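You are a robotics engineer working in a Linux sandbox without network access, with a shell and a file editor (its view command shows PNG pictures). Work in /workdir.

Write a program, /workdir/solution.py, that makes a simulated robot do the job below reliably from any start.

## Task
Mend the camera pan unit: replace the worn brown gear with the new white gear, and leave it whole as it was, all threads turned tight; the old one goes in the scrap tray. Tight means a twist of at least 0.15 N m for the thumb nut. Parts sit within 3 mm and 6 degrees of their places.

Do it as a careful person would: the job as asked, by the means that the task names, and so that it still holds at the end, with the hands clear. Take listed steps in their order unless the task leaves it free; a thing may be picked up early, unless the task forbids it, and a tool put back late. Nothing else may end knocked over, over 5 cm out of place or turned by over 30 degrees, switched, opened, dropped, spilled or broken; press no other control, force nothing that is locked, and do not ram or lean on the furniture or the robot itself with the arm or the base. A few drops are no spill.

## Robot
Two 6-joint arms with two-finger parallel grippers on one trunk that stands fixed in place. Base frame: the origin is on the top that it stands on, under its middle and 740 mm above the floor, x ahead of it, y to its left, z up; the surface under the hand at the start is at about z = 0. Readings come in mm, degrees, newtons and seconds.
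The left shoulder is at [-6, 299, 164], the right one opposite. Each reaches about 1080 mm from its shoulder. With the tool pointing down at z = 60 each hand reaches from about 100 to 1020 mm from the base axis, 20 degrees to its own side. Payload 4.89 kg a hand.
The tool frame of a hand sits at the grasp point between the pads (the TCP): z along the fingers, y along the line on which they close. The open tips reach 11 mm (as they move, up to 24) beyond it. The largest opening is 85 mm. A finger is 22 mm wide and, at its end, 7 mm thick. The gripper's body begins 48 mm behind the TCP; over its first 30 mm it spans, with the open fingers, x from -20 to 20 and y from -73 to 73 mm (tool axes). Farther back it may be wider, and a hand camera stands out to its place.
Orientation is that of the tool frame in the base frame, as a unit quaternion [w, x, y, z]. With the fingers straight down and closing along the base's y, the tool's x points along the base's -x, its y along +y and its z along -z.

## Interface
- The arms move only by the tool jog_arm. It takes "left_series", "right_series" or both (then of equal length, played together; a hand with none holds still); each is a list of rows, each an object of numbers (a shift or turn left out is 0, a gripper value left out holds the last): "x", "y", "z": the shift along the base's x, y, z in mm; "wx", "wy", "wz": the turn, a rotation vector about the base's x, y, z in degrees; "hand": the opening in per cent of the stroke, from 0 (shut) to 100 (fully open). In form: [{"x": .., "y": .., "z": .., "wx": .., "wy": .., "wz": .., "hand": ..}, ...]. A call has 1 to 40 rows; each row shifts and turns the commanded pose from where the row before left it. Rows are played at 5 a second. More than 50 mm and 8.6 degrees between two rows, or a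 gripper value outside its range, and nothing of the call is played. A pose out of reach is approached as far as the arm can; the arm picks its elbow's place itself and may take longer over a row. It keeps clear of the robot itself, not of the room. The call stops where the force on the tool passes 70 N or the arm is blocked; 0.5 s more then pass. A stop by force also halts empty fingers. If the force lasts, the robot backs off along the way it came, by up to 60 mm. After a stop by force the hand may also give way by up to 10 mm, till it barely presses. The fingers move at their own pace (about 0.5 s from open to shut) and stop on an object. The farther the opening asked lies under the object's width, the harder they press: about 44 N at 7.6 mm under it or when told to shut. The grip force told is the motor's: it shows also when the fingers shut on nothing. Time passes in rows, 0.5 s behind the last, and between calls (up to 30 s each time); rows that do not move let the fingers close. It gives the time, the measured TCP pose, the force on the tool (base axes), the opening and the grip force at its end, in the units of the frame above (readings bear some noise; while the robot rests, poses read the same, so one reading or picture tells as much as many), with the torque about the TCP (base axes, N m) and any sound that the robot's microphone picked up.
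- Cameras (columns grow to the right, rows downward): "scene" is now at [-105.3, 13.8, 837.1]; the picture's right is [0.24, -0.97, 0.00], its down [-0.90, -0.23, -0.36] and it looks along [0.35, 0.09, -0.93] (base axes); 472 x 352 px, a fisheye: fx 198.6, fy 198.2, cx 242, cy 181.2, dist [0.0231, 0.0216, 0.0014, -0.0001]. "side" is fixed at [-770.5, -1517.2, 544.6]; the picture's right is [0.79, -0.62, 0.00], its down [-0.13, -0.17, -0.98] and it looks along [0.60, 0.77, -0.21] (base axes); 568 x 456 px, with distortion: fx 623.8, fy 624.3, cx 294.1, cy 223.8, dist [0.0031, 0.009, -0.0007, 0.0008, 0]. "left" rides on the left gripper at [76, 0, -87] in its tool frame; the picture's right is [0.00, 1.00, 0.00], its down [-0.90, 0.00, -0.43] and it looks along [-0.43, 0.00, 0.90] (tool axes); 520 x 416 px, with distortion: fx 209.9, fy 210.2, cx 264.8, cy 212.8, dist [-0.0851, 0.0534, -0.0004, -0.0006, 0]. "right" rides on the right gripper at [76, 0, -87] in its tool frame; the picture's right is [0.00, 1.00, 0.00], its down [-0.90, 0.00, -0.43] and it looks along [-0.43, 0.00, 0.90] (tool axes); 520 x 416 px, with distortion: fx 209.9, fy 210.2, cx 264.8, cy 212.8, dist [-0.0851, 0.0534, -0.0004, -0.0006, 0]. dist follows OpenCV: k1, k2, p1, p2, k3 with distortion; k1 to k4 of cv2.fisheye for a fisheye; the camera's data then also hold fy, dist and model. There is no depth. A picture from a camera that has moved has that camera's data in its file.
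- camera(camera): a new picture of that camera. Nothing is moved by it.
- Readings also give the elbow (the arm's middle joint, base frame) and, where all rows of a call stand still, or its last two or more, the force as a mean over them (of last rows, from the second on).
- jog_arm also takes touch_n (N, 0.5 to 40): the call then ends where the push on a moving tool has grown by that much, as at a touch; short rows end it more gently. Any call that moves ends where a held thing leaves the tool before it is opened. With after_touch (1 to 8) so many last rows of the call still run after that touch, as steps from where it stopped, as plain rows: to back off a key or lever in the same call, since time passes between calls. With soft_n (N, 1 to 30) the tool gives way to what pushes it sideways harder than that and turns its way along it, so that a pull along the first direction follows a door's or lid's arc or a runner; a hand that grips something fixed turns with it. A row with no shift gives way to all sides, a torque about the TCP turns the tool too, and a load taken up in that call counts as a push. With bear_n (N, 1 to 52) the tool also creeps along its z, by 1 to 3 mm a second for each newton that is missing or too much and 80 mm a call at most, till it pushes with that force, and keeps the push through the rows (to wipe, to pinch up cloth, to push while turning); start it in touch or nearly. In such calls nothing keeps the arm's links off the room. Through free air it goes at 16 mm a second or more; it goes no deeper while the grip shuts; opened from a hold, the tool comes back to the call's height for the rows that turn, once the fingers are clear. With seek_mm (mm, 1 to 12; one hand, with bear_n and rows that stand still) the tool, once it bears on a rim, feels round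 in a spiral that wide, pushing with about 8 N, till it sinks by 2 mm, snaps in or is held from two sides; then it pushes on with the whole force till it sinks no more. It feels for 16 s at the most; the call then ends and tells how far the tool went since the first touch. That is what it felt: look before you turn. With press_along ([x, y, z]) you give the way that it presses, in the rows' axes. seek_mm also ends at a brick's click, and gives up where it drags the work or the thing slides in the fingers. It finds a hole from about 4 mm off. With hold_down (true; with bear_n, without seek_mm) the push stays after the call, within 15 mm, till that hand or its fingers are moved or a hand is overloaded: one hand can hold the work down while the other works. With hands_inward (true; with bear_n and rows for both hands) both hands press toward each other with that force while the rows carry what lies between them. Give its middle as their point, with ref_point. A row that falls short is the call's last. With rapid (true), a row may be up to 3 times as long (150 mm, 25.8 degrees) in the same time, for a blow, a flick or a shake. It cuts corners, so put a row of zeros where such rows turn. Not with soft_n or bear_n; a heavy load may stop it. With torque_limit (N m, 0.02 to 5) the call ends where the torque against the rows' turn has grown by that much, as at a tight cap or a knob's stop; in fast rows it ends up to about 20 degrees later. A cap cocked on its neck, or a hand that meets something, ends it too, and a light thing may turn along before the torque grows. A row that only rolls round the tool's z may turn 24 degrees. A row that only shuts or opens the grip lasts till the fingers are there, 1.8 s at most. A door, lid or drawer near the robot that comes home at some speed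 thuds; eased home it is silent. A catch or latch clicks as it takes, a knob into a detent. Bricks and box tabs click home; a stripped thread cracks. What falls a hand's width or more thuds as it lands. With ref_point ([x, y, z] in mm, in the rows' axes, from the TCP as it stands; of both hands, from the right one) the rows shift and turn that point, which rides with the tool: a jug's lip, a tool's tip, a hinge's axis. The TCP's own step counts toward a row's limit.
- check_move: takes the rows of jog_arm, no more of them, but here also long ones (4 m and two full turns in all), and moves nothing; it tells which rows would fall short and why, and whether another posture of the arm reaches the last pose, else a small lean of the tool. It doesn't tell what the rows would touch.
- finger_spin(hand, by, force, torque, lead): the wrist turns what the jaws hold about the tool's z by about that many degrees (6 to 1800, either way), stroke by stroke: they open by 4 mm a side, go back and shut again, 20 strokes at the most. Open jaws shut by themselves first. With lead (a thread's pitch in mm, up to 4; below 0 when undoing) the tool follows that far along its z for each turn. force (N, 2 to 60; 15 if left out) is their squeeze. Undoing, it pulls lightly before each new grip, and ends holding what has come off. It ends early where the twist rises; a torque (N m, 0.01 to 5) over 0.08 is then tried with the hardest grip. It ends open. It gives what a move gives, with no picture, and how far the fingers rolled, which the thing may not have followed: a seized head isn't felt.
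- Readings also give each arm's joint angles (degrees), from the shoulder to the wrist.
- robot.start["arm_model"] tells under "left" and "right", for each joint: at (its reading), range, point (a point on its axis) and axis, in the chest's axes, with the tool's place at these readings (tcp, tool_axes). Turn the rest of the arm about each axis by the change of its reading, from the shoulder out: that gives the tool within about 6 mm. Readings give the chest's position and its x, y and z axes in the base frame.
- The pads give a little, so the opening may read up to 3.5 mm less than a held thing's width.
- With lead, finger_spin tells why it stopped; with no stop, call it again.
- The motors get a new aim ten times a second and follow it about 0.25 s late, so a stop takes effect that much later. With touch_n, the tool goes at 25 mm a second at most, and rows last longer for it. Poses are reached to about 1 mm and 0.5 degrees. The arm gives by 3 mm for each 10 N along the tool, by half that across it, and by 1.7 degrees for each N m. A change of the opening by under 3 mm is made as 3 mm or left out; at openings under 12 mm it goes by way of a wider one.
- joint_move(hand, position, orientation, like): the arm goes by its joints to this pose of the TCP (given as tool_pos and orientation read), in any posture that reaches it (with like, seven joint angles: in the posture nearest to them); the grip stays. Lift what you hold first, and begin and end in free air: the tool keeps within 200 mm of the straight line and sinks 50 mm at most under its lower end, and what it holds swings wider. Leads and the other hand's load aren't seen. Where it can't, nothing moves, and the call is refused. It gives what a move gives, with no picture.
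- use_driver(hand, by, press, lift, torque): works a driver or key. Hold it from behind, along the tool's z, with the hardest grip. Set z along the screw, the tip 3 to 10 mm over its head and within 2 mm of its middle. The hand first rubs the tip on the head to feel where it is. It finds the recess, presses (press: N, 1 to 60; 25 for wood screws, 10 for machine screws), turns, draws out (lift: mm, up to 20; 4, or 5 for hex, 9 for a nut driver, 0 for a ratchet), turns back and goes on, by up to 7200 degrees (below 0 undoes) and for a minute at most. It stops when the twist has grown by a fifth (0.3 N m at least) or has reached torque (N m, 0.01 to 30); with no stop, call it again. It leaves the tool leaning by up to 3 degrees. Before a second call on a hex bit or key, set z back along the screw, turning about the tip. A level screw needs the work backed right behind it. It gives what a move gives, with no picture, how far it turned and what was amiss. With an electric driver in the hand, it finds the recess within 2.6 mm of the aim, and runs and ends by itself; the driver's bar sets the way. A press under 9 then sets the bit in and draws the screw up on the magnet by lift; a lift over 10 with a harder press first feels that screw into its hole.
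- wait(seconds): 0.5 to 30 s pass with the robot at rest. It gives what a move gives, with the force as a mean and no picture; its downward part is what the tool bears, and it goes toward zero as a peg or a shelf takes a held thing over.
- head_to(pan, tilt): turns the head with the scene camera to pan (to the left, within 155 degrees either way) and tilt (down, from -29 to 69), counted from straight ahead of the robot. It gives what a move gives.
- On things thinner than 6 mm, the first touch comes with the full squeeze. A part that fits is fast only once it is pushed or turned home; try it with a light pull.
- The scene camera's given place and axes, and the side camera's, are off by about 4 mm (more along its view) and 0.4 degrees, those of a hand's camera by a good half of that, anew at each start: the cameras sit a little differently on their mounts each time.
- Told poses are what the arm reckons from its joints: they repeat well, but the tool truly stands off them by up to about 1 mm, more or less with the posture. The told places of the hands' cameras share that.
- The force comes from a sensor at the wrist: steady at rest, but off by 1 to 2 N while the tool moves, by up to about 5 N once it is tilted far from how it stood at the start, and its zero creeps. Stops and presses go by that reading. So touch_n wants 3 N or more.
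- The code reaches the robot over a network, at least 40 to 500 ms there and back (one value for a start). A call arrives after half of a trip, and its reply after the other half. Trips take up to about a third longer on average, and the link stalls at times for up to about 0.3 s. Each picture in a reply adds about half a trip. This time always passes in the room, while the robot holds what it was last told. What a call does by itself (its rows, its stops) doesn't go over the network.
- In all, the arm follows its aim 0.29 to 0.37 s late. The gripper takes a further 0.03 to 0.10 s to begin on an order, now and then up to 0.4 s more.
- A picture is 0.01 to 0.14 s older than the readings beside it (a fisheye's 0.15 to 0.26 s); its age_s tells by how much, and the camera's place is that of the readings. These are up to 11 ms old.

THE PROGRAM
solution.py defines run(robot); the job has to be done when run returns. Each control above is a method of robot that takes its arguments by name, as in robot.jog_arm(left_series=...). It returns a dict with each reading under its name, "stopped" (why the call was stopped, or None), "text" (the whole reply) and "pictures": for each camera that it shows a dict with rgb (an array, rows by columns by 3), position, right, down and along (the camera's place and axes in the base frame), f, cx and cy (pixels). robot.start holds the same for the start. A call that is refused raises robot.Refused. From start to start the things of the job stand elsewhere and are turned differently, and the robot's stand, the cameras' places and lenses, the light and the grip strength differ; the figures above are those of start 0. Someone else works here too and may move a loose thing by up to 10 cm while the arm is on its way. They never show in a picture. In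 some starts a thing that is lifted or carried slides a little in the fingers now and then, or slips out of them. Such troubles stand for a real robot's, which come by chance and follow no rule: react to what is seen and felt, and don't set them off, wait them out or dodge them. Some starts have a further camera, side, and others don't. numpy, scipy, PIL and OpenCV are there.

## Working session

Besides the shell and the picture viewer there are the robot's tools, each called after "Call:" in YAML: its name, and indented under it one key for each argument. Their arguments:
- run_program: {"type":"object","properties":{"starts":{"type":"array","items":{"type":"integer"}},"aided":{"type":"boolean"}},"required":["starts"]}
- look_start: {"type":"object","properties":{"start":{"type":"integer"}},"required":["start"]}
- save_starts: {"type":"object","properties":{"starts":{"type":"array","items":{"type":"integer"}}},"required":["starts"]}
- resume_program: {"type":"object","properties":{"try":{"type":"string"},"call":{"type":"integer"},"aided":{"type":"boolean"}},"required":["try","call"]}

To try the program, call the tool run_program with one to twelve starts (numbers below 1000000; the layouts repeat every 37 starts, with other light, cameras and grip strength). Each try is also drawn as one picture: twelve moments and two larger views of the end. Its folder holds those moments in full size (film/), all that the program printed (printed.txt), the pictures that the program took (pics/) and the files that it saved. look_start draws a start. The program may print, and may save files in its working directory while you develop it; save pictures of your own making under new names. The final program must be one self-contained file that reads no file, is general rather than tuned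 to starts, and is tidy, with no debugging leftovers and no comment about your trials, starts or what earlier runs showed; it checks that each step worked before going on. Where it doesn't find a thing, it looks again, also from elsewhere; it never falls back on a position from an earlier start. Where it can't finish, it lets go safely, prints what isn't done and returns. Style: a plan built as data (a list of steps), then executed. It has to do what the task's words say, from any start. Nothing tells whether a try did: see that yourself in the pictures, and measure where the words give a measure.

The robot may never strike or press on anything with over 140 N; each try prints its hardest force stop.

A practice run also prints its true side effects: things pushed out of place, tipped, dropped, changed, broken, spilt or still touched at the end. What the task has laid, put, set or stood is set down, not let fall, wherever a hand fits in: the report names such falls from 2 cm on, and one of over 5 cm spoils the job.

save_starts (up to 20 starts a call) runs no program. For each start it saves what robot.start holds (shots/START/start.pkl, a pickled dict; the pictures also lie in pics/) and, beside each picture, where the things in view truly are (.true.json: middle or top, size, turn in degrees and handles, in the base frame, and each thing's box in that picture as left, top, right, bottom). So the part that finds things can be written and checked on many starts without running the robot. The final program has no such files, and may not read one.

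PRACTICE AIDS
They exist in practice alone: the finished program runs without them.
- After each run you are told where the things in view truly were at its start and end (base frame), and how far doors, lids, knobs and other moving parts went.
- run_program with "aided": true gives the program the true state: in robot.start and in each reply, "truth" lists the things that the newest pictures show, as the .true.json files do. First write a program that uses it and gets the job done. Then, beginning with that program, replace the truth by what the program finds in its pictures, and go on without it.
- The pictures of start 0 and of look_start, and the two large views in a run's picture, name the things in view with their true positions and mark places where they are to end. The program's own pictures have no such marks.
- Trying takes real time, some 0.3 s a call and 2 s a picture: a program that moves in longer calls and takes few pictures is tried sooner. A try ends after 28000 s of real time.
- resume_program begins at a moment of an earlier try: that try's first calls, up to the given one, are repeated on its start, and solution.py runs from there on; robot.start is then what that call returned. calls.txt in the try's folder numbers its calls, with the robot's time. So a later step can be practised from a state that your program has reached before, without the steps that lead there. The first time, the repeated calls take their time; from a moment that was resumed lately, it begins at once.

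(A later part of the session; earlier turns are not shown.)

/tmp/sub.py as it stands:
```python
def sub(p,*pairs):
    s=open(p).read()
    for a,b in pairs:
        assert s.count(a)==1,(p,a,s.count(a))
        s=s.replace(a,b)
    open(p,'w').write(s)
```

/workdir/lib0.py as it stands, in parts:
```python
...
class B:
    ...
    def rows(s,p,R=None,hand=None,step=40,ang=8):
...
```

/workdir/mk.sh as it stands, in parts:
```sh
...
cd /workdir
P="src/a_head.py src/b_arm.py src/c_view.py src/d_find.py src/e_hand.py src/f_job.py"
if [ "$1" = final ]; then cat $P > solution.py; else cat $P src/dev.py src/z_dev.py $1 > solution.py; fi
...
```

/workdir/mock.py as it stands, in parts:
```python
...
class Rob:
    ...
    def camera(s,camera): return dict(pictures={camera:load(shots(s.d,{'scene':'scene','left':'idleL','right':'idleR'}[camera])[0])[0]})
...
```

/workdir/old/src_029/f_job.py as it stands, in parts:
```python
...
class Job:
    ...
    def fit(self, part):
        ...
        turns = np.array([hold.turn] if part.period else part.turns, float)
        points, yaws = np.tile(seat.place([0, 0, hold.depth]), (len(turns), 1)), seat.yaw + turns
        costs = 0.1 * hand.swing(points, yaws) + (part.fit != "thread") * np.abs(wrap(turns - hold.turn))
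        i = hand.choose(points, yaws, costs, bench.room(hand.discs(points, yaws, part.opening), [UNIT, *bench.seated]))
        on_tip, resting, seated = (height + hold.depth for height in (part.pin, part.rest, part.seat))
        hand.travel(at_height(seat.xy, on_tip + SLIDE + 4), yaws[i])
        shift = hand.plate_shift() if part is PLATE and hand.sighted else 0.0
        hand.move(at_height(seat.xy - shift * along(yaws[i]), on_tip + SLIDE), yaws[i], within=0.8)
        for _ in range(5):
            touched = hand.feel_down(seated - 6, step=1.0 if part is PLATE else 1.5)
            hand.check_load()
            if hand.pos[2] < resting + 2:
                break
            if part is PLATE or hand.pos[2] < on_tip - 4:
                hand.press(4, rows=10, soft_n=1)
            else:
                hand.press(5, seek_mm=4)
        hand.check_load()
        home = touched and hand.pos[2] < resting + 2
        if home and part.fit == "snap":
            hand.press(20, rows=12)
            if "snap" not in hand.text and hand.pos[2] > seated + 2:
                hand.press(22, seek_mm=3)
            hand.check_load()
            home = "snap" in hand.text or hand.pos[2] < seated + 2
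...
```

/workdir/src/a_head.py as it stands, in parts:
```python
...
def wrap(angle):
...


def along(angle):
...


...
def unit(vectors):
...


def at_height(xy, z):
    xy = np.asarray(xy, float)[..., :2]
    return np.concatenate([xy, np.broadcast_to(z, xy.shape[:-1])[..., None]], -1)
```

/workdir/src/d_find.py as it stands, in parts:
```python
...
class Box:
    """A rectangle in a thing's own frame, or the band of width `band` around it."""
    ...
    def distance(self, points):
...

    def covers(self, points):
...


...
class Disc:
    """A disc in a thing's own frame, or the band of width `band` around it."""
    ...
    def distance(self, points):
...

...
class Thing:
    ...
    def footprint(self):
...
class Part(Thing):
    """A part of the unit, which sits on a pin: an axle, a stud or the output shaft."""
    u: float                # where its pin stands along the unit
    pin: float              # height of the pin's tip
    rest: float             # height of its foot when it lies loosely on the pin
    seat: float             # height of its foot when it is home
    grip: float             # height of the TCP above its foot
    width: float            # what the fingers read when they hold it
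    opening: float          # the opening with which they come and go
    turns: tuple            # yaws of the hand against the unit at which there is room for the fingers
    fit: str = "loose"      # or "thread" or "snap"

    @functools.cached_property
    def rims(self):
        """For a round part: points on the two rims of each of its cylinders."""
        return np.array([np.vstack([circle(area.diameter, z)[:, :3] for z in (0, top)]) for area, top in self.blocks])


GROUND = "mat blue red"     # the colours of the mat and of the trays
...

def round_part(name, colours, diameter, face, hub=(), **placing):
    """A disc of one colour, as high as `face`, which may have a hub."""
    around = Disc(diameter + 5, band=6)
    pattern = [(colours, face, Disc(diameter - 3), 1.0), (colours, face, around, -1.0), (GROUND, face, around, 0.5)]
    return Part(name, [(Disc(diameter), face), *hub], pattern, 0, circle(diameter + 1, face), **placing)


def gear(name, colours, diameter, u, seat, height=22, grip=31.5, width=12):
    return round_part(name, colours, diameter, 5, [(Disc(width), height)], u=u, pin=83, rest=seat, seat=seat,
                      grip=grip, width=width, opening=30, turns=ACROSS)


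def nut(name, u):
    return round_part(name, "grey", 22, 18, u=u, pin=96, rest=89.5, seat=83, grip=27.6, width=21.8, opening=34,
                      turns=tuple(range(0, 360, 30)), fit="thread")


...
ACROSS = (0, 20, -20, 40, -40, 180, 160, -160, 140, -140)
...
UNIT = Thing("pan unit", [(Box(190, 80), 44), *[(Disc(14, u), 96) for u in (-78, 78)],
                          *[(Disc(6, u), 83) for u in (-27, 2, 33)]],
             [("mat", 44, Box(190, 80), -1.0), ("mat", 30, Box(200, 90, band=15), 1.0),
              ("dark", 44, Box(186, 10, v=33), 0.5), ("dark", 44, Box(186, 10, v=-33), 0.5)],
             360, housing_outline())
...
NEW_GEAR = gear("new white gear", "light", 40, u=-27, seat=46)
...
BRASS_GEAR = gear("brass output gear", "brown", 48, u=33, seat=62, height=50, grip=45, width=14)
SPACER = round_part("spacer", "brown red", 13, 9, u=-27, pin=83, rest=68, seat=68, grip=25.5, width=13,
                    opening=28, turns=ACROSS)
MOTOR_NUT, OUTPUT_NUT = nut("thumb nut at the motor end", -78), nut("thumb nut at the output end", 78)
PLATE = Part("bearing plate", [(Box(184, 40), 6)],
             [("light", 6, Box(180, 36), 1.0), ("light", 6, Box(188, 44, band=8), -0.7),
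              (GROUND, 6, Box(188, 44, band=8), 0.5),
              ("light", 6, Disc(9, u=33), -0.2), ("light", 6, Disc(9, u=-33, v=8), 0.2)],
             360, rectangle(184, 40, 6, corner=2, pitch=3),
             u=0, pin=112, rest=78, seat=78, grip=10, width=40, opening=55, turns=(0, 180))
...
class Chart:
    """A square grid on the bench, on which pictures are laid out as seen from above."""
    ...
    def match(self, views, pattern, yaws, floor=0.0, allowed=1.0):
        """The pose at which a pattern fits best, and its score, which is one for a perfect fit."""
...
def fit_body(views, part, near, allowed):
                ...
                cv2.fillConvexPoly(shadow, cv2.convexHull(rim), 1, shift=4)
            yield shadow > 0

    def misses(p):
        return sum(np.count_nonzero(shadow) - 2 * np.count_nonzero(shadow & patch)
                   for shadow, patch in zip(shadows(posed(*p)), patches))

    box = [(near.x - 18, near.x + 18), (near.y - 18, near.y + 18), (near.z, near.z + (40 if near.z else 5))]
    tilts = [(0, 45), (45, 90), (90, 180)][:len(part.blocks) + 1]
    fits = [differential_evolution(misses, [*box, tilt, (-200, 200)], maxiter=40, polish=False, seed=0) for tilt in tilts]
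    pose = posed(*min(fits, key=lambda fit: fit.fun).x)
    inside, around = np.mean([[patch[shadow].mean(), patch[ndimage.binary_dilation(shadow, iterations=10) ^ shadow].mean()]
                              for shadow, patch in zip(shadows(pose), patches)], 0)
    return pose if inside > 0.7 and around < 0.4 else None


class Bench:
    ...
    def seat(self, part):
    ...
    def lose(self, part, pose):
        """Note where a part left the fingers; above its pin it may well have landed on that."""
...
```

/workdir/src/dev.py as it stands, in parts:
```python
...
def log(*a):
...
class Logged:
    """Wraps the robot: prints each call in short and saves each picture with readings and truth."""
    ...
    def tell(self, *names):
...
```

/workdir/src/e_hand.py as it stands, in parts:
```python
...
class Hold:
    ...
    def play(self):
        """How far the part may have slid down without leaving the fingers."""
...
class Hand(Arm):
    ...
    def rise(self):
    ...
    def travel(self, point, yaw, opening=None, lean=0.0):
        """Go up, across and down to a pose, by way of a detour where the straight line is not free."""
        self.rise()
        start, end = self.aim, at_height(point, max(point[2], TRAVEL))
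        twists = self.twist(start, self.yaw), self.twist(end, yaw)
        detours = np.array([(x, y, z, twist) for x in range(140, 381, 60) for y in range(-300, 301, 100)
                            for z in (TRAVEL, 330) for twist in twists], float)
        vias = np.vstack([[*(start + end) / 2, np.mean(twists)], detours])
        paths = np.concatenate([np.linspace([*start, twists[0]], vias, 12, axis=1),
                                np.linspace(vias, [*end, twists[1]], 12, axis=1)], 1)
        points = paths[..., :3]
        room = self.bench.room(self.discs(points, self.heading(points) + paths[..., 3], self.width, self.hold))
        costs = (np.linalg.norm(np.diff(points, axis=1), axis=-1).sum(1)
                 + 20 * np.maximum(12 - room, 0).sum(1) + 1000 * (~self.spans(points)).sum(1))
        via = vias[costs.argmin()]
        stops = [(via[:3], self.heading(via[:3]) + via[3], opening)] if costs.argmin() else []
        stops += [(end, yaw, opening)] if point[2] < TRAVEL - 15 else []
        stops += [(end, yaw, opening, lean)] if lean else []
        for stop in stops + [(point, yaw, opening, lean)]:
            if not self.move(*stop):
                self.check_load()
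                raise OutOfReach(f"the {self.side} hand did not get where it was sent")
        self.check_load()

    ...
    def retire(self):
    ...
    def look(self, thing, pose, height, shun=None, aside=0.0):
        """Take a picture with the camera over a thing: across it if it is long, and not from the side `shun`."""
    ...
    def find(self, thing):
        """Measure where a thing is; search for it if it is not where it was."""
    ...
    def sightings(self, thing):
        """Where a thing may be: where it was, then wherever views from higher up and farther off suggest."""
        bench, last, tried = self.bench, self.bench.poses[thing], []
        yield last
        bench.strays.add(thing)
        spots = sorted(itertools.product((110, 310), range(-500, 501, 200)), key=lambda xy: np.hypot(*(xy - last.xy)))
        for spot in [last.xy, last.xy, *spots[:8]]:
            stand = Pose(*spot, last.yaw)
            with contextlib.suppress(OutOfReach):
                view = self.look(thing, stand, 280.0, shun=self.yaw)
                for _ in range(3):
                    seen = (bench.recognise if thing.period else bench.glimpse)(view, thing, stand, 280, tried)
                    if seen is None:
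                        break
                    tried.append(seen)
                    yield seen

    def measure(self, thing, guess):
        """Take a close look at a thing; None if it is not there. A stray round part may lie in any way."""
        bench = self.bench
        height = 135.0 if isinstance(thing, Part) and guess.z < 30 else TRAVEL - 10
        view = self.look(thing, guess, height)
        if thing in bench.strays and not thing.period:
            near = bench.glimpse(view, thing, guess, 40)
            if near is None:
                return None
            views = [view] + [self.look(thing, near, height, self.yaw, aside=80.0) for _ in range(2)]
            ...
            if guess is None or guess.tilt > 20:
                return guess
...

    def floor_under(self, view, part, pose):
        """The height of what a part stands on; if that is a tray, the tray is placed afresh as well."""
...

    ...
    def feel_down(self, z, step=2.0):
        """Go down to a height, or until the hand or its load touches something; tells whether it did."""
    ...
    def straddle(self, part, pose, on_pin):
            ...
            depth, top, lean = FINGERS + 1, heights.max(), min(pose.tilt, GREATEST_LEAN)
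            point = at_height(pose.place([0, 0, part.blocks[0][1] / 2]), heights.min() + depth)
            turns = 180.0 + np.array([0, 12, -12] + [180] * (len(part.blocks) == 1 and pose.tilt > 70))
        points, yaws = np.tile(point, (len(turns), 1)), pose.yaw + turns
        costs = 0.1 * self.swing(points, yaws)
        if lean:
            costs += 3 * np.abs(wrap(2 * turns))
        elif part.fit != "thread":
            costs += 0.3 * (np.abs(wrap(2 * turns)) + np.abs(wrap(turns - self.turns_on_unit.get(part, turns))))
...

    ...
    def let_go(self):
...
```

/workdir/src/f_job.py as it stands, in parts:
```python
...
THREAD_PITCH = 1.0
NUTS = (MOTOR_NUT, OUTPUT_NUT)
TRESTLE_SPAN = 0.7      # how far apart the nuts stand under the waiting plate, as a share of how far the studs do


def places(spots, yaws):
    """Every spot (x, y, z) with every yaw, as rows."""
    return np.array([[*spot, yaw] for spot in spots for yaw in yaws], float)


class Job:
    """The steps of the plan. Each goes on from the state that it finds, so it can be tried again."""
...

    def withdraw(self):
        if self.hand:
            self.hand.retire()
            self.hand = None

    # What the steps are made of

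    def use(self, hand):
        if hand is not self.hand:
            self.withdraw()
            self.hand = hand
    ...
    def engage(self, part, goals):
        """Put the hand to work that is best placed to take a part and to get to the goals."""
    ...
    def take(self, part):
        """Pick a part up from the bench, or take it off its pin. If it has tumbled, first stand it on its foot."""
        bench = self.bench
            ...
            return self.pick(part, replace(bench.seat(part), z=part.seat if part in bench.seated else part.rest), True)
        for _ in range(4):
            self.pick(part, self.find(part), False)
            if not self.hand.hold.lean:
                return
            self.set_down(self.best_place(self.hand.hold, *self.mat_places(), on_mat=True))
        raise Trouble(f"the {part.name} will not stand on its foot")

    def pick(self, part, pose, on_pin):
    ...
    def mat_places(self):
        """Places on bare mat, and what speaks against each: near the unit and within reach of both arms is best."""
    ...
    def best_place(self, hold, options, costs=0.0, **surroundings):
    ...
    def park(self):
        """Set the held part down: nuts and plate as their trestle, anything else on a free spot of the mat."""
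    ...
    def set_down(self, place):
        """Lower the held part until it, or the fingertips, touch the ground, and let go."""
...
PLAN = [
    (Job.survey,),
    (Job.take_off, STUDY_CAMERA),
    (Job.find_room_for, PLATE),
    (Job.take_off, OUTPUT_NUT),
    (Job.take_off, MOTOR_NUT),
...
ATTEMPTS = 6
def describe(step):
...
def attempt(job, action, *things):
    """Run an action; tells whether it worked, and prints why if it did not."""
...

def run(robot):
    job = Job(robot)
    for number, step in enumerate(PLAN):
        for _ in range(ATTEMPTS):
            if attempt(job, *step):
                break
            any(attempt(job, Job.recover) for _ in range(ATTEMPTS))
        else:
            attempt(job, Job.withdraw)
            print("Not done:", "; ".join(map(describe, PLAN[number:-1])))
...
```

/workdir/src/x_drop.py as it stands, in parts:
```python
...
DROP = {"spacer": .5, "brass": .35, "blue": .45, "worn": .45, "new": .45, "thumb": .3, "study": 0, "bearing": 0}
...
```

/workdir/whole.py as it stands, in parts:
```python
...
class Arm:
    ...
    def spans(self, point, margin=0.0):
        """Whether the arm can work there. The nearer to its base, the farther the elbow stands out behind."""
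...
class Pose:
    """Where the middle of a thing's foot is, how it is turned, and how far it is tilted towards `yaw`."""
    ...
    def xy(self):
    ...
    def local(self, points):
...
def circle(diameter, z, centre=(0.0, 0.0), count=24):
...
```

View /workdir/v/a.png

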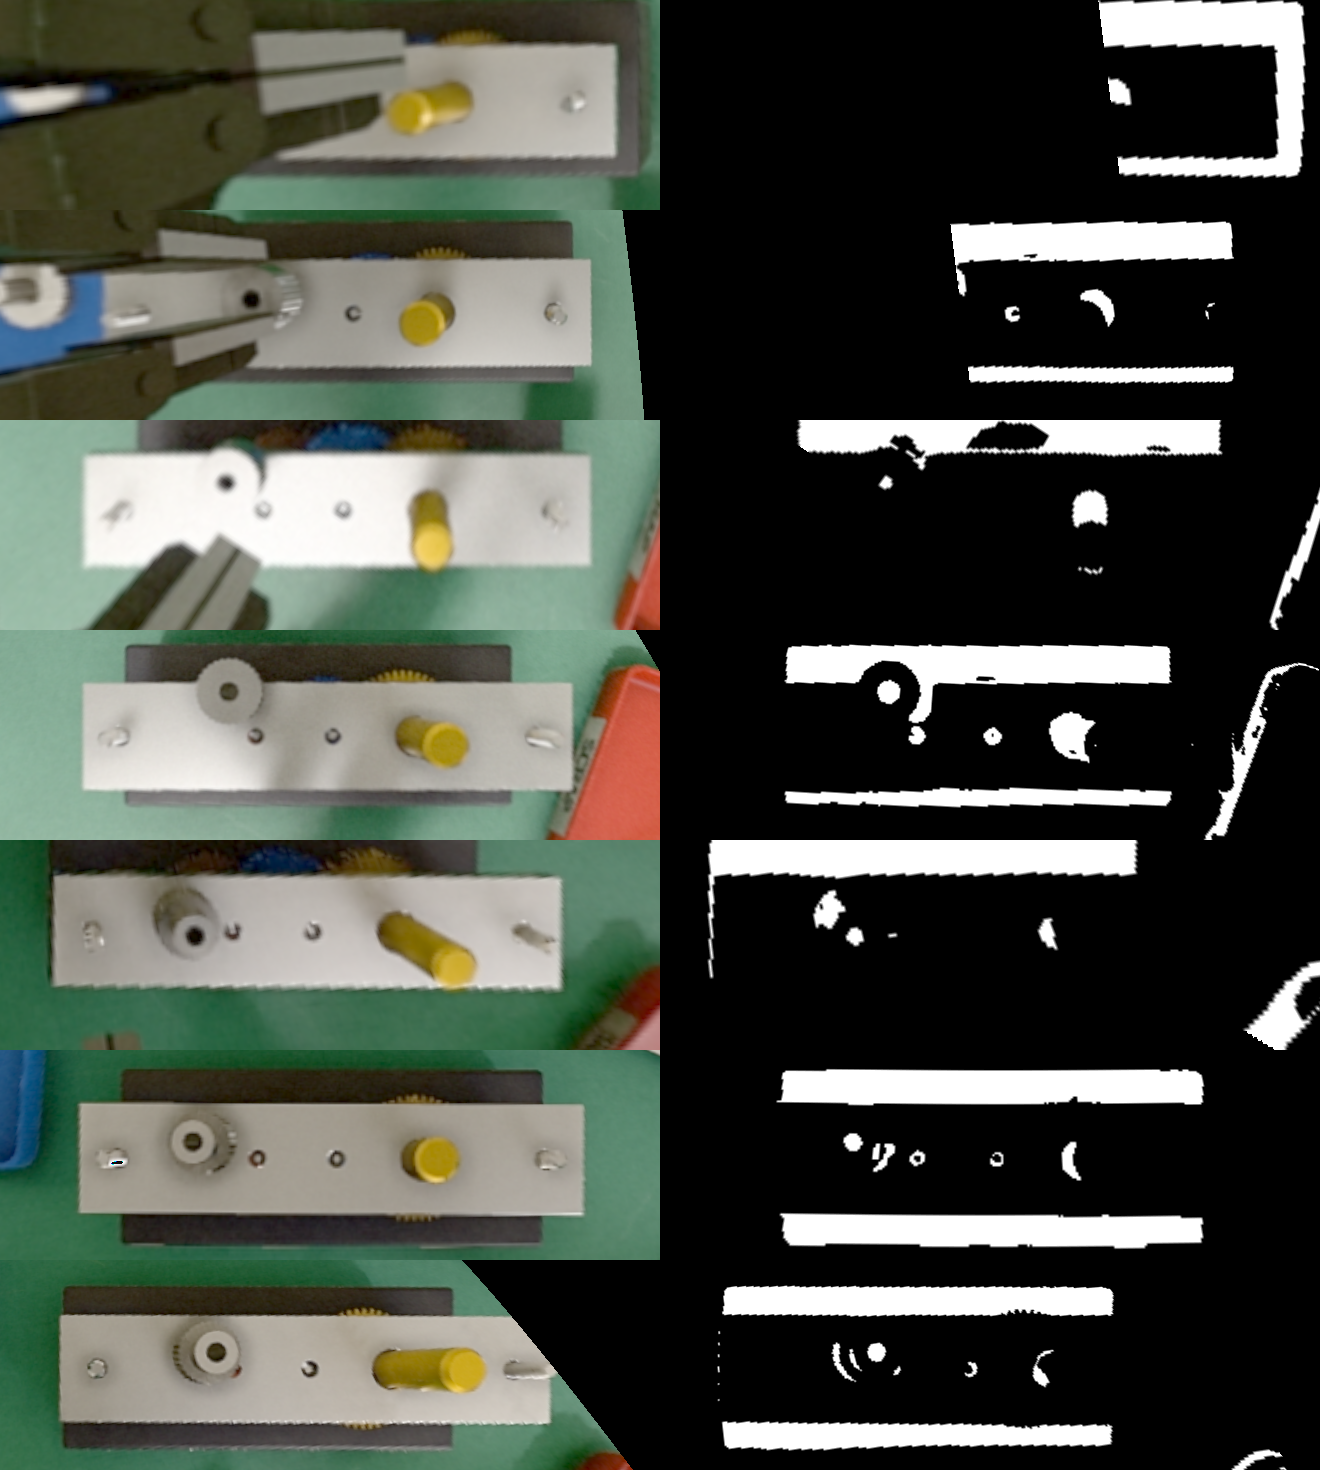

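```bash
cd /workdir && cp -r src old/src_031 && python3 - <<'E'
from sub import sub
sub('src/d_find.py',
('''    fit: str = "loose"      # or "thread" or "snap"

    @functools.cached_property
    def rims(self):
        """For a round part: points on the two rims of each of its cylinders."""
        return np.array([np.vstack([circle(area.diameter, z)[:, :3] for z in (0, top)]) for area, top in self.blocks])
''','''    fit: str = "loose"      # or "thread" or "snap"
    cylinders: tuple = ()   # for a round part: (diameter, bottom, top), the widest first

    @functools.cached_property
    def rims(self):
        """Points on the two rims of each of its cylinders."""
        return np.array([np.vstack([circle(size, z)[:, :3] for z in ends]) for size, *ends in self.cylinders])
'''),
('''def round_part(name, colours, diameter, face, hub=(), **placing):
    """A disc of one colour, as high as `face`, which may have a hub."""
    around = Disc(diameter + 5, band=6)
    pattern = [(colours, face, Disc(diameter - 3), 1.0), (colours, face, around, -1.0), (GROUND, face, around, 0.5)]
    return Part(name, [(Disc(diameter), face), *hub], pattern, 0, circle(diameter + 1, face), **placing)


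def gear(name, colours, diameter, u, seat, height=22, grip=31.5, width=12):
    return round_part(name, colours, diameter, 5, [(Disc(width), height)], u=u, pin=83, rest=seat, seat=seat,
                      grip=grip, width=width, opening=30, turns=ACROSS)


def nut(name, u):
    return round_part(name, "grey", 22, 18, u=u, pin=96, rest=89.5, seat=83, grip=27.6, width=21.8, opening=34,
                      turns=tuple(range(0, 360, 30)), fit="thread")
''','''def round_part(name, colours, *cylinders, **placing):
    diameter, _, face = cylinders[0]
    around = Disc(diameter + 5, band=6)
    pattern = [(colours, face, Disc(diameter - 3), 1.0), (colours, face, around, -1.0), (GROUND, face, around, 0.5)]
    blocks = [(Disc(size), top) for size, _, top in cylinders]
    return Part(name, blocks, pattern, 0, circle(diameter + 1, face), cylinders=cylinders, **placing)


def gear(name, colours, diameter, u, seat, height=22, grip=31.5, width=12):
    return round_part(name, colours, (diameter, 0, 5), (width, 0, height), u=u, pin=83, rest=seat, seat=seat,
                      grip=grip, width=width, opening=30, turns=ACROSS)


def nut(name, u):
    return round_part(name, "grey", (22, 7, 18), (14, 0, 7), u=u, pin=96, rest=89.5, seat=83,
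                      grip=27.6, width=21.8, opening=34, turns=tuple(range(0, 360, 30)), fit="thread")
'''),
('''SPACER = round_part("spacer", "brown red", 13, 9, u=-27''','''SPACER = round_part("spacer", "brown red", (13, 0, 9), u=-27'''),
('''MOTOR_NUT, OUTPUT_NUT = nut("thumb nut at the motor end", -78), nut("thumb nut at the output end", 78)
''','''NUTS = MOTOR_NUT, OUTPUT_NUT = nut("thumb nut at the motor end", -78), nut("thumb nut at the output end", 78)
NUT_BORE = [("dark", 18, Disc(5), 1.0), ("dark", 18, Disc(9, band=5), -1.0)]
'''),
('''    tilts = [(0, 45), (45, 90), (90, 180)][:len(part.blocks) + 1]
''','''    tilts = [(0, 45), (45, 90), (90, 140), (140, 180)][:2 * len(part.cylinders)]
'''),
)
sub('src/f_job.py',
('''NUTS = (MOTOR_NUT, OUTPUT_NUT)
''',''),
('''        """Pick a part up from the bench, or take it off its pin. If it has tumbled, first stand it on its foot."""''',
 '''        """Take a part off its pin or up from the bench. One that lies badly is first stood on the mat."""'''),
('''        for _ in range(4):
            self.pick(part, self.find(part), False)
            if not self.hand.hold.lean:
                return
            self.set_down(self.best_place(self.hand.hold, *self.mat_places(), on_mat=True))
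''','''        for _ in range(5):
            pose = self.find(part)
            self.pick(part, pose, False)
            if not pose.tilt and pose.z < 30:
                return
            self.set_down(self.best_place(self.hand.hold, *self.mat_places(), on_mat=True))
            self.parked.discard(part)
            bench.strays.add(part)
'''),
('''    def withdraw(self):
        if self.hand:
            self.hand.retire()
            self.hand = None
''','''    def withdraw(self):
        """Take the working hand away. A load that it could find no place for is lowered where it is."""
        hand = self.hand
        if hand:
            if hand.hold:
                hand.feel_down(0.0, step=4.0)
                hand.let_go()
            hand.retire()
            self.hand = None
'''),
('''def run(robot):
    job = Job(robot)
    for number, step in enumerate(PLAN):
        for _ in range(ATTEMPTS):
            if attempt(job, *step):
                break
            any(attempt(job, Job.recover) for _ in range(ATTEMPTS))
        else:
''','''def carry_out(job, step):
    """Try a step until it works, getting clear of each mishap in between; tells whether it did."""
    for _ in range(ATTEMPTS):
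        if attempt(job, *step):
            return True
        if not any(attempt(job, Job.recover) for _ in range(ATTEMPTS)):
            break
    return False


def run(robot):
    job = Job(robot)
    for number, step in enumerate(PLAN):
        if not carry_out(job, step):
'''),
)
sub('src/e_hand.py',
('''        """Go up, across and down to a pose, by way of a detour where the straight line is not free."""''',
 '''        """Go up, across and down to a pose, by a detour if need be. A load is not carried along over the unit."""'''),
('''        detours = np.array([(x, y, z, twist) for x in range(140, 381, 60) for y in range(-300, 301, 100)
                            for z in (TRAVEL, 330) for twist in twists], float)
        vias = np.vstack([[*(start + end) / 2, np.mean(twists)], detours])
''','''        housing = self.bench.poses[UNIT]
        spots = [*itertools.product(range(140, 381, 60), range(-300, 301, 100), (TRAVEL, 330)),
                 *housing.place(list(itertools.product((-150, -80, 0, 80, 150), (-90, 0, 90), [TRAVEL])))]
        vias = np.vstack([[*(start + end) / 2, np.mean(twists)], places(spots, twists)])
'''),
('''        costs = (np.linalg.norm(np.diff(points, axis=1), axis=-1).sum(1)
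                 + 20 * np.maximum(12 - room, 0).sum(1) + 1000 * (~self.spans(points)).sum(1))
''','''        over_unit = np.maximum(1 - UNIT.footprint.distance(housing.local(points)) / 30, 0) * bool(self.hold)
        lengths = np.linalg.norm(np.gradient(points, axis=1), axis=-1)
        costs = (lengths * (1 + 3 * over_unit) + 20 * np.maximum(12 - room, 0) + 1000 * ~self.spans(points)).sum(1)
'''),
('''        bench.strays.add(thing)
        spots = sorted''','''        bench.strays.add(thing)
        if thing in NUTS and PLATE in bench.seated:
            yield replace(bench.seat(PLATE), z=PLATE.seat + PLATE.height)
        spots = sorted'''),
('''        bench = self.bench
        height = 135.0 if''','''        bench = self.bench
        if guess.z > PLATE.seat and thing in NUTS:
            return self.search_plate(guess.z)
        height = 135.0 if'''),
('''    def floor_under(self, view''','''    def search_plate(self, z):
        """Where a loose nut stands on the plate, whose colour it has: it is told by its bore. None if nowhere."""
        plate = self.bench.seat(PLATE)
        views = [self.look(PLATE, plate, TRAVEL - 10, self.yaw, aside) for aside in (50.0, 50.0, -50.0, -50.0)]
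        chart = Chart(plate.xy, 90, 0.7)
        seen, score = chart.match(views, NUT_BORE, [0.0], z, Box(140, 44).covers(plate.local(chart.points)))
        return seen if score > 0.6 else None

    def floor_under(self, view'''),
('''            point = at_height(pose.place([0, 0, part.blocks[0][1] / 2]), heights.min() + depth)
            turns = 180.0 + np.array([0, 12, -12] + [180] * (len(part.blocks) == 1 and pose.tilt > 70))
''','''            point = at_height(pose.place(part.rims[0]).mean(0), heights.min() + depth)
            if pose.tilt < 160:
                turns = 180.0 + np.array([0, 12, -12] + [180] * (part is SPACER and pose.tilt > 70))
'''),
('''        if lean:
            costs += 3 * np.abs(wrap(2 * turns))
        elif part.fit != "thread":''','''        if lean:
            costs += 3 * np.abs(wrap(2 * turns)) * (pose.tilt < 160)
        elif part.fit != "thread":'''),
)
sub('src/f_job.py',('''def places(spots, yaws):
    """Every spot (x, y, z) with every yaw, as rows."""
    return np.array([[*spot, yaw] for spot in spots for yaw in yaws], float)


''',''))
sub('src/a_head.py',('''    return np.concatenate([xy, np.broadcast_to(z, xy.shape[:-1])[..., None]], -1)
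''','''    return np.concatenate([xy, np.broadcast_to(z, xy.shape[:-1])[..., None]], -1)


def places(spots, yaws):
    """Every spot (x, y, z) with every yaw, as rows."""
    return np.array([[*spot, yaw] for spot in spots for yaw in yaws], float)
'''))
E
cat > src/x_tumble.py <<'E'


# deliberate tumbles, to exercise the recovery
def tumble(job, part):
    rng = job.rng
    job.engage(part, [])
    hand = job.hand
    job.take(part)
    hold = hand.hold
    lean = rng.uniform(55, 68)
    fake = replace(hold, lean=lean)
    options, costs = job.mat_places()
    place = job.best_place(fake, options, costs + rng.uniform(0, 100, len(costs)), on_mat=True)
    hand.travel(at_height(place.xy, rng.uniform(55, 110)), place.yaw + hold.turn, lean=lean)
    more = rng.uniform(10, 30)
    hand.play([np.r_[0, 0, 0, more / 4 * along(place.yaw + hold.turn + 90), 0]] * 4)
    hand.let_go()
    job.robot.wait(seconds=2)
    log("  DROP", part.name, hand.pos, "lean", lean + more)
    job.robot.camera(camera="scene")
    job.robot.tell(part.name.replace("new ", "").split(" at ")[0])
    job.bench.lose(part, Pose(*hand.pos[:2]))
    job.parked.discard(part)
    hand.rise()


def seed(job):
    job.rng = np.random.default_rng(int(job.robot.start["pictures"]["left"]["rgb"].sum()) % 100000)


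def again(job, part):
    job.engage(part, [])
    job.take(part)
    job.park()
    job.robot.camera(camera="scene")
    log("  RESULT")
    job.robot.tell(part.name.replace("new ", "").split(" at ")[0])


def run(robot):
    job = Job(Logged(robot))
    seed(job)
    plan = PLAN[:2] + [(tumble, OUTPUT_NUT), (again, OUTPUT_NUT), (tumble, NEW_GEAR), (again, NEW_GEAR), (Job.withdraw,)]
    for step in plan:
        if not carry_out(job, step):
            print("FAILED", describe(step))
            break
E
./mk.sh src/x_tumble.py; timeout 500 python3 mock.py 0 1 8 29 4 19
```

```text
1579 solution.py
 0 -rrrrrrrrrrrrrrrrrrr-  441s cal7 plate z18 d193 {'room': ((6.5), [184.0, -107.0, 173.0], 'take off the study camera')}
 1 -rrrrrrrrrrrrrrrrrrr-  420s cal6 plate z18 d164 {'room': ((6.5), [240.0, 102.0, 173.0], 'take off the study camera')}
 8 -lllllllllrlllllllll-  480s cal7 plate z18 d186 cal7 {'room': ((6.5), [237.0, -195.0, 173.0], 'take off the study camera')}
29 -lllllllllrlllllllll-  465s cal7 plate z18 d183 cal7 {'room': ((6.5), [241.0, -81.0, 173.0], 'take off the study camera')}
 4 -lllllllllllllllllll-  432s cal7 plate z18 d199 {'room': ((6.5), [236.0, -33.0, 173.0], 'take off the study camera')}
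19 -rrrrrrrrrrrrrrrrrrr-  437s cal6 plate z18 d164 {'room': ((6.5), [176.0, 37.0, 173.0], 'take off the study camera')}
```

Call:
run_program:
  starts: [4,9,19,33]
  aided: true

```text
start 4: the program ran to its end; ended at 522 s after 233 calls; force stops 0; side effects: none; picture: runs/032_start4/film.png
truly, at the start (base frame, mm): pan unit housing middle [234.0, 0.0, 48.0], turned -87.0 degrees; white gear middle [223.0, 213.0, 15.0], turned -84.0 degrees; blue gear middle [234.0, -2.0, 65.0], turned -87.0 degrees; brass output gear middle [236.0, -33.0, 87.0], turned -87.0 degrees; bearing plate middle [234.0, 0.0, 81.0], turned -87.0 degrees; thumb nut middle [229.0, 78.0, 92.0], turned -87.0 degrees; thumb nut middle [238.0, -78.0, 92.0], turned -87.0 degrees; study camera middle [230.0, -34.0, 123.0], turned -87.0 degrees; worn brown gear middle [232.0, 27.0, 57.0], turned -87.0 degrees; pan scrap top [149.0, -265.0, 4.0], turned -83.0 degrees; pan unit leaflet middle [520.0, 38.0, 133.0], turned -87.0 degrees; spares tray middle [223.0, 213.0, 9.0], turned -84.0 degrees
truly, at the end (base frame, mm): pan unit housing middle [233.0, 0.0, 48.0], turned -87.0 degrees; white gear middle [319.0, -140.0, 11.0], turned -117.0 degrees; blue gear middle [233.0, -2.0, 65.0], turned -87.0 degrees; brass output gear middle [235.0, -34.0, 87.0], turned -87.0 degrees; bearing plate middle [233.0, 0.0, 81.0], turned -87.0 degrees; thumb nut middle [229.0, 77.0, 92.0], turned -87.0 degrees; thumb nut middle [100.0, 101.0, 9.0], turned -179.0 degrees; study camera middle [134.0, -100.0, 22.0], turned -90.0 degrees; worn brown gear middle [232.0, 27.0, 57.0], turned -87.0 degrees; pan scrap top [149.0, -265.0, 4.0], turned -83.0 degrees

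start 9: the program ran to its end; ended at 565 s after 273 calls; force stops 0; side effects: none; picture: runs/032_start9/film.png
truly, at the start (base frame, mm): pan unit housing middle [168.0, 31.0, 48.0], turned -112.0 degrees; white gear middle [248.0, 320.0, 15.0], turned -65.0 degrees; blue gear middle [167.0, 29.0, 65.0], turned -112.0 degrees; brass output gear middle [156.0, 0.0, 87.0], turned -112.0 degrees; bearing plate middle [168.0, 31.0, 81.0], turned -112.0 degrees; thumb nut middle [197.0, 103.0, 92.0], turned -112.0 degrees; thumb nut middle [139.0, -42.0, 92.0], turned -112.0 degrees; study camera middle [150.0, 2.0, 123.0], turned -112.0 degrees; worn brown gear middle [178.0, 56.0, 57.0], turned -112.0 degrees; pan scrap top [163.0, -269.0, 4.0], turned -73.0 degrees; pan unit leaflet middle [500.0, -108.0, 133.0], turned -84.0 degrees
truly, at the end (base frame, mm): pan unit housing middle [167.0, 30.0, 48.0], turned -112.0 degrees; white gear middle [281.0, 160.0, 11.0], turned 22.0 degrees; blue gear middle [167.0, 28.0, 65.0], turned -112.0 degrees; brass output gear middle [155.0, -1.0, 87.0], turned -112.0 degrees; bearing plate middle [167.0, 30.0, 81.0], turned -112.0 degrees; thumb nut middle [197.0, 102.0, 92.0], turned -112.0 degrees; thumb nut middle [260.0, -100.0, 9.0], turned -174.0 degrees; study camera middle [336.0, -67.0, 22.0], turned -126.0 degrees; worn brown gear middle [178.0, 55.0, 57.0], turned -112.0 degrees; pan scrap top [163.0, -269.0, 4.0], turned -73.0 degrees

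start 19: the program ran to its end; ended at 1288 s after 866 calls; force stops 1, the hardest at 70 N; side effects: none; picture: runs/032_start19/film.png
truly, at the start (base frame, mm): pan unit housing middle [160.0, 66.0, 48.0], turned -61.0 degrees; white gear middle [233.0, 320.0, 15.0], turned -101.0 degrees; blue gear middle [161.0, 64.0, 65.0], turned -61.0 degrees; brass output gear middle [176.0, 37.0, 87.0], turned -61.0 degrees; bearing plate middle [160.0, 66.0, 81.0], turned -61.0 degrees; thumb nut middle [123.0, 134.0, 92.0], turned -61.0 degrees; thumb nut middle [198.0, -3.0, 92.0], turned -61.0 degrees; study camera middle [171.0, 34.0, 123.0], turned -61.0 degrees; worn brown gear middle [148.0, 89.0, 57.0], turned -61.0 degrees; pan scrap top [213.0, -143.0, 4.0], turned -171.0 degrees; pan unit leaflet middle [485.0, 55.0, 133.0], turned -77.0 degrees; spares tray middle [233.0, 320.0, 9.0], turned -101.0 degrees
truly, at the end (base frame, mm): pan unit housing middle [128.0, 106.0, 48.0], turned -61.0 degrees; white gear middle [233.0, 320.0, 15.0], turned -101.0 degrees; blue gear middle [129.0, 105.0, 65.0], turned -63.0 degrees; brass output gear middle [144.0, 77.0, 87.0], turned -63.0 degrees; bearing plate middle [128.0, 106.0, 81.0], turned -61.0 degrees; thumb nut middle [90.0, 175.0, 92.0], turned -57.0 degrees; thumb nut middle [314.0, -236.0, 10.0], turned -163.0 degrees; study camera middle [234.0, 137.0, 22.0], turned -60.0 degrees; worn brown gear middle [115.0, 129.0, 57.0], turned -62.0 degrees; pan scrap top [213.0, -143.0, 4.0], turned -171.0 degrees; spares tray middle [233.0, 320.0, 9.0], turned -101.0 degrees; pan unit leaflet middle [485.0, 55.0, 133.0], turned -77.0 degrees
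again the thumb nut at the output end: the thumb nut at the output end slipped out of the fingers
again the thumb nut at the output end: the right hand has no room or reach
again the thumb nut at the output end: the left hand has no room or reach
again the thumb nut at the output end: the right hand has no room or reach
again the thumb nut at the output end: the left hand has no room or reach
again the thumb nut at the output end: the thumb nut at the output end is not to be found
FAILED again the thumb nut at the output end

start 33: the program ran to its end; ended at 758 s after 361 calls; force stops 0; side effects: none; picture: runs/032_start33/film.png
truly, at the start (base frame, mm): pan unit housing middle [265.0, 54.0, 48.0], turned -64.0 degrees; white gear middle [221.0, 278.0, 15.0], turned -68.0 degrees; blue gear middle [266.0, 52.0, 65.0], turned -64.0 degrees; brass output gear middle [279.0, 24.0, 87.0], turned -64.0 degrees; bearing plate middle [265.0, 54.0, 81.0], turned -64.0 degrees; thumb nut middle [231.0, 124.0, 92.0], turned -64.0 degrees; thumb nut middle [299.0, -16.0, 92.0], turned -64.0 degrees; study camera middle [274.0, 22.0, 123.0], turned -64.0 degrees; worn brown gear middle [253.0, 78.0, 57.0], turned -64.0 degrees; pan scrap top [235.0, -202.0, 4.0], turned 165.0 degrees; pan unit leaflet middle [477.0, 45.0, 133.0], turned -87.0 degrees; spares tray middle [221.0, 278.0, 9.0], turned -68.0 degrees
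truly, at the end (base frame, mm): pan unit housing middle [265.0, 54.0, 48.0], turned -65.0 degrees; white gear middle [359.0, -276.0, 12.0], turned -110.0 degrees; blue gear middle [266.0, 52.0, 65.0], turned -65.0 degrees; brass output gear middle [279.0, 24.0, 87.0], turned -65.0 degrees; bearing plate middle [265.0, 54.0, 81.0], turned -65.0 degrees; thumb nut middle [231.0, 124.0, 92.0], turned -65.0 degrees; thumb nut middle [141.0, 100.0, 9.0], turned 142.0 degrees; study camera middle [155.0, -37.0, 22.0], turned -120.0 degrees; worn brown gear middle [253.0, 78.0, 57.0], turned -65.0 degrees; pan scrap top [235.0, -202.0, 4.0], turned 165.0 degrees; scrap tray middle [235.0, -202.0, 9.0], turned 165.0 degrees; pan unit leaflet middle [477.0, 45.0, 133.0], turned -87.0 degrees; plate rest middle [45.0, -190.0, 9.0], turned -90.0 degrees
again the thumb nut at the output end: the fingers did not close on the thumb nut at the output end
again the thumb nut at the output end: the fingers did not close on the thumb nut at the output end
again the thumb nut at the output end: the right hand has no room or reach
again the thumb nut at the output end: the left hand has no room or reach
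again the thumb nut at the output end: the fingers did not close on the thumb nut at the output end
tumble the new white gear: row 1 steps farther than a row can; nothing moved
recover: row 1 steps farther than a row can; nothing moved
recover: row 1 steps farther than a row can; nothing moved
recover: row 1 steps farther than a row can; nothing moved
recover: row 1 steps farther than a row can; nothing moved
recover: row 1 steps farther than a row can; nothing moved
recover: row 1 steps farther than a row can; nothing moved
FAILED tumble the new white gear
```

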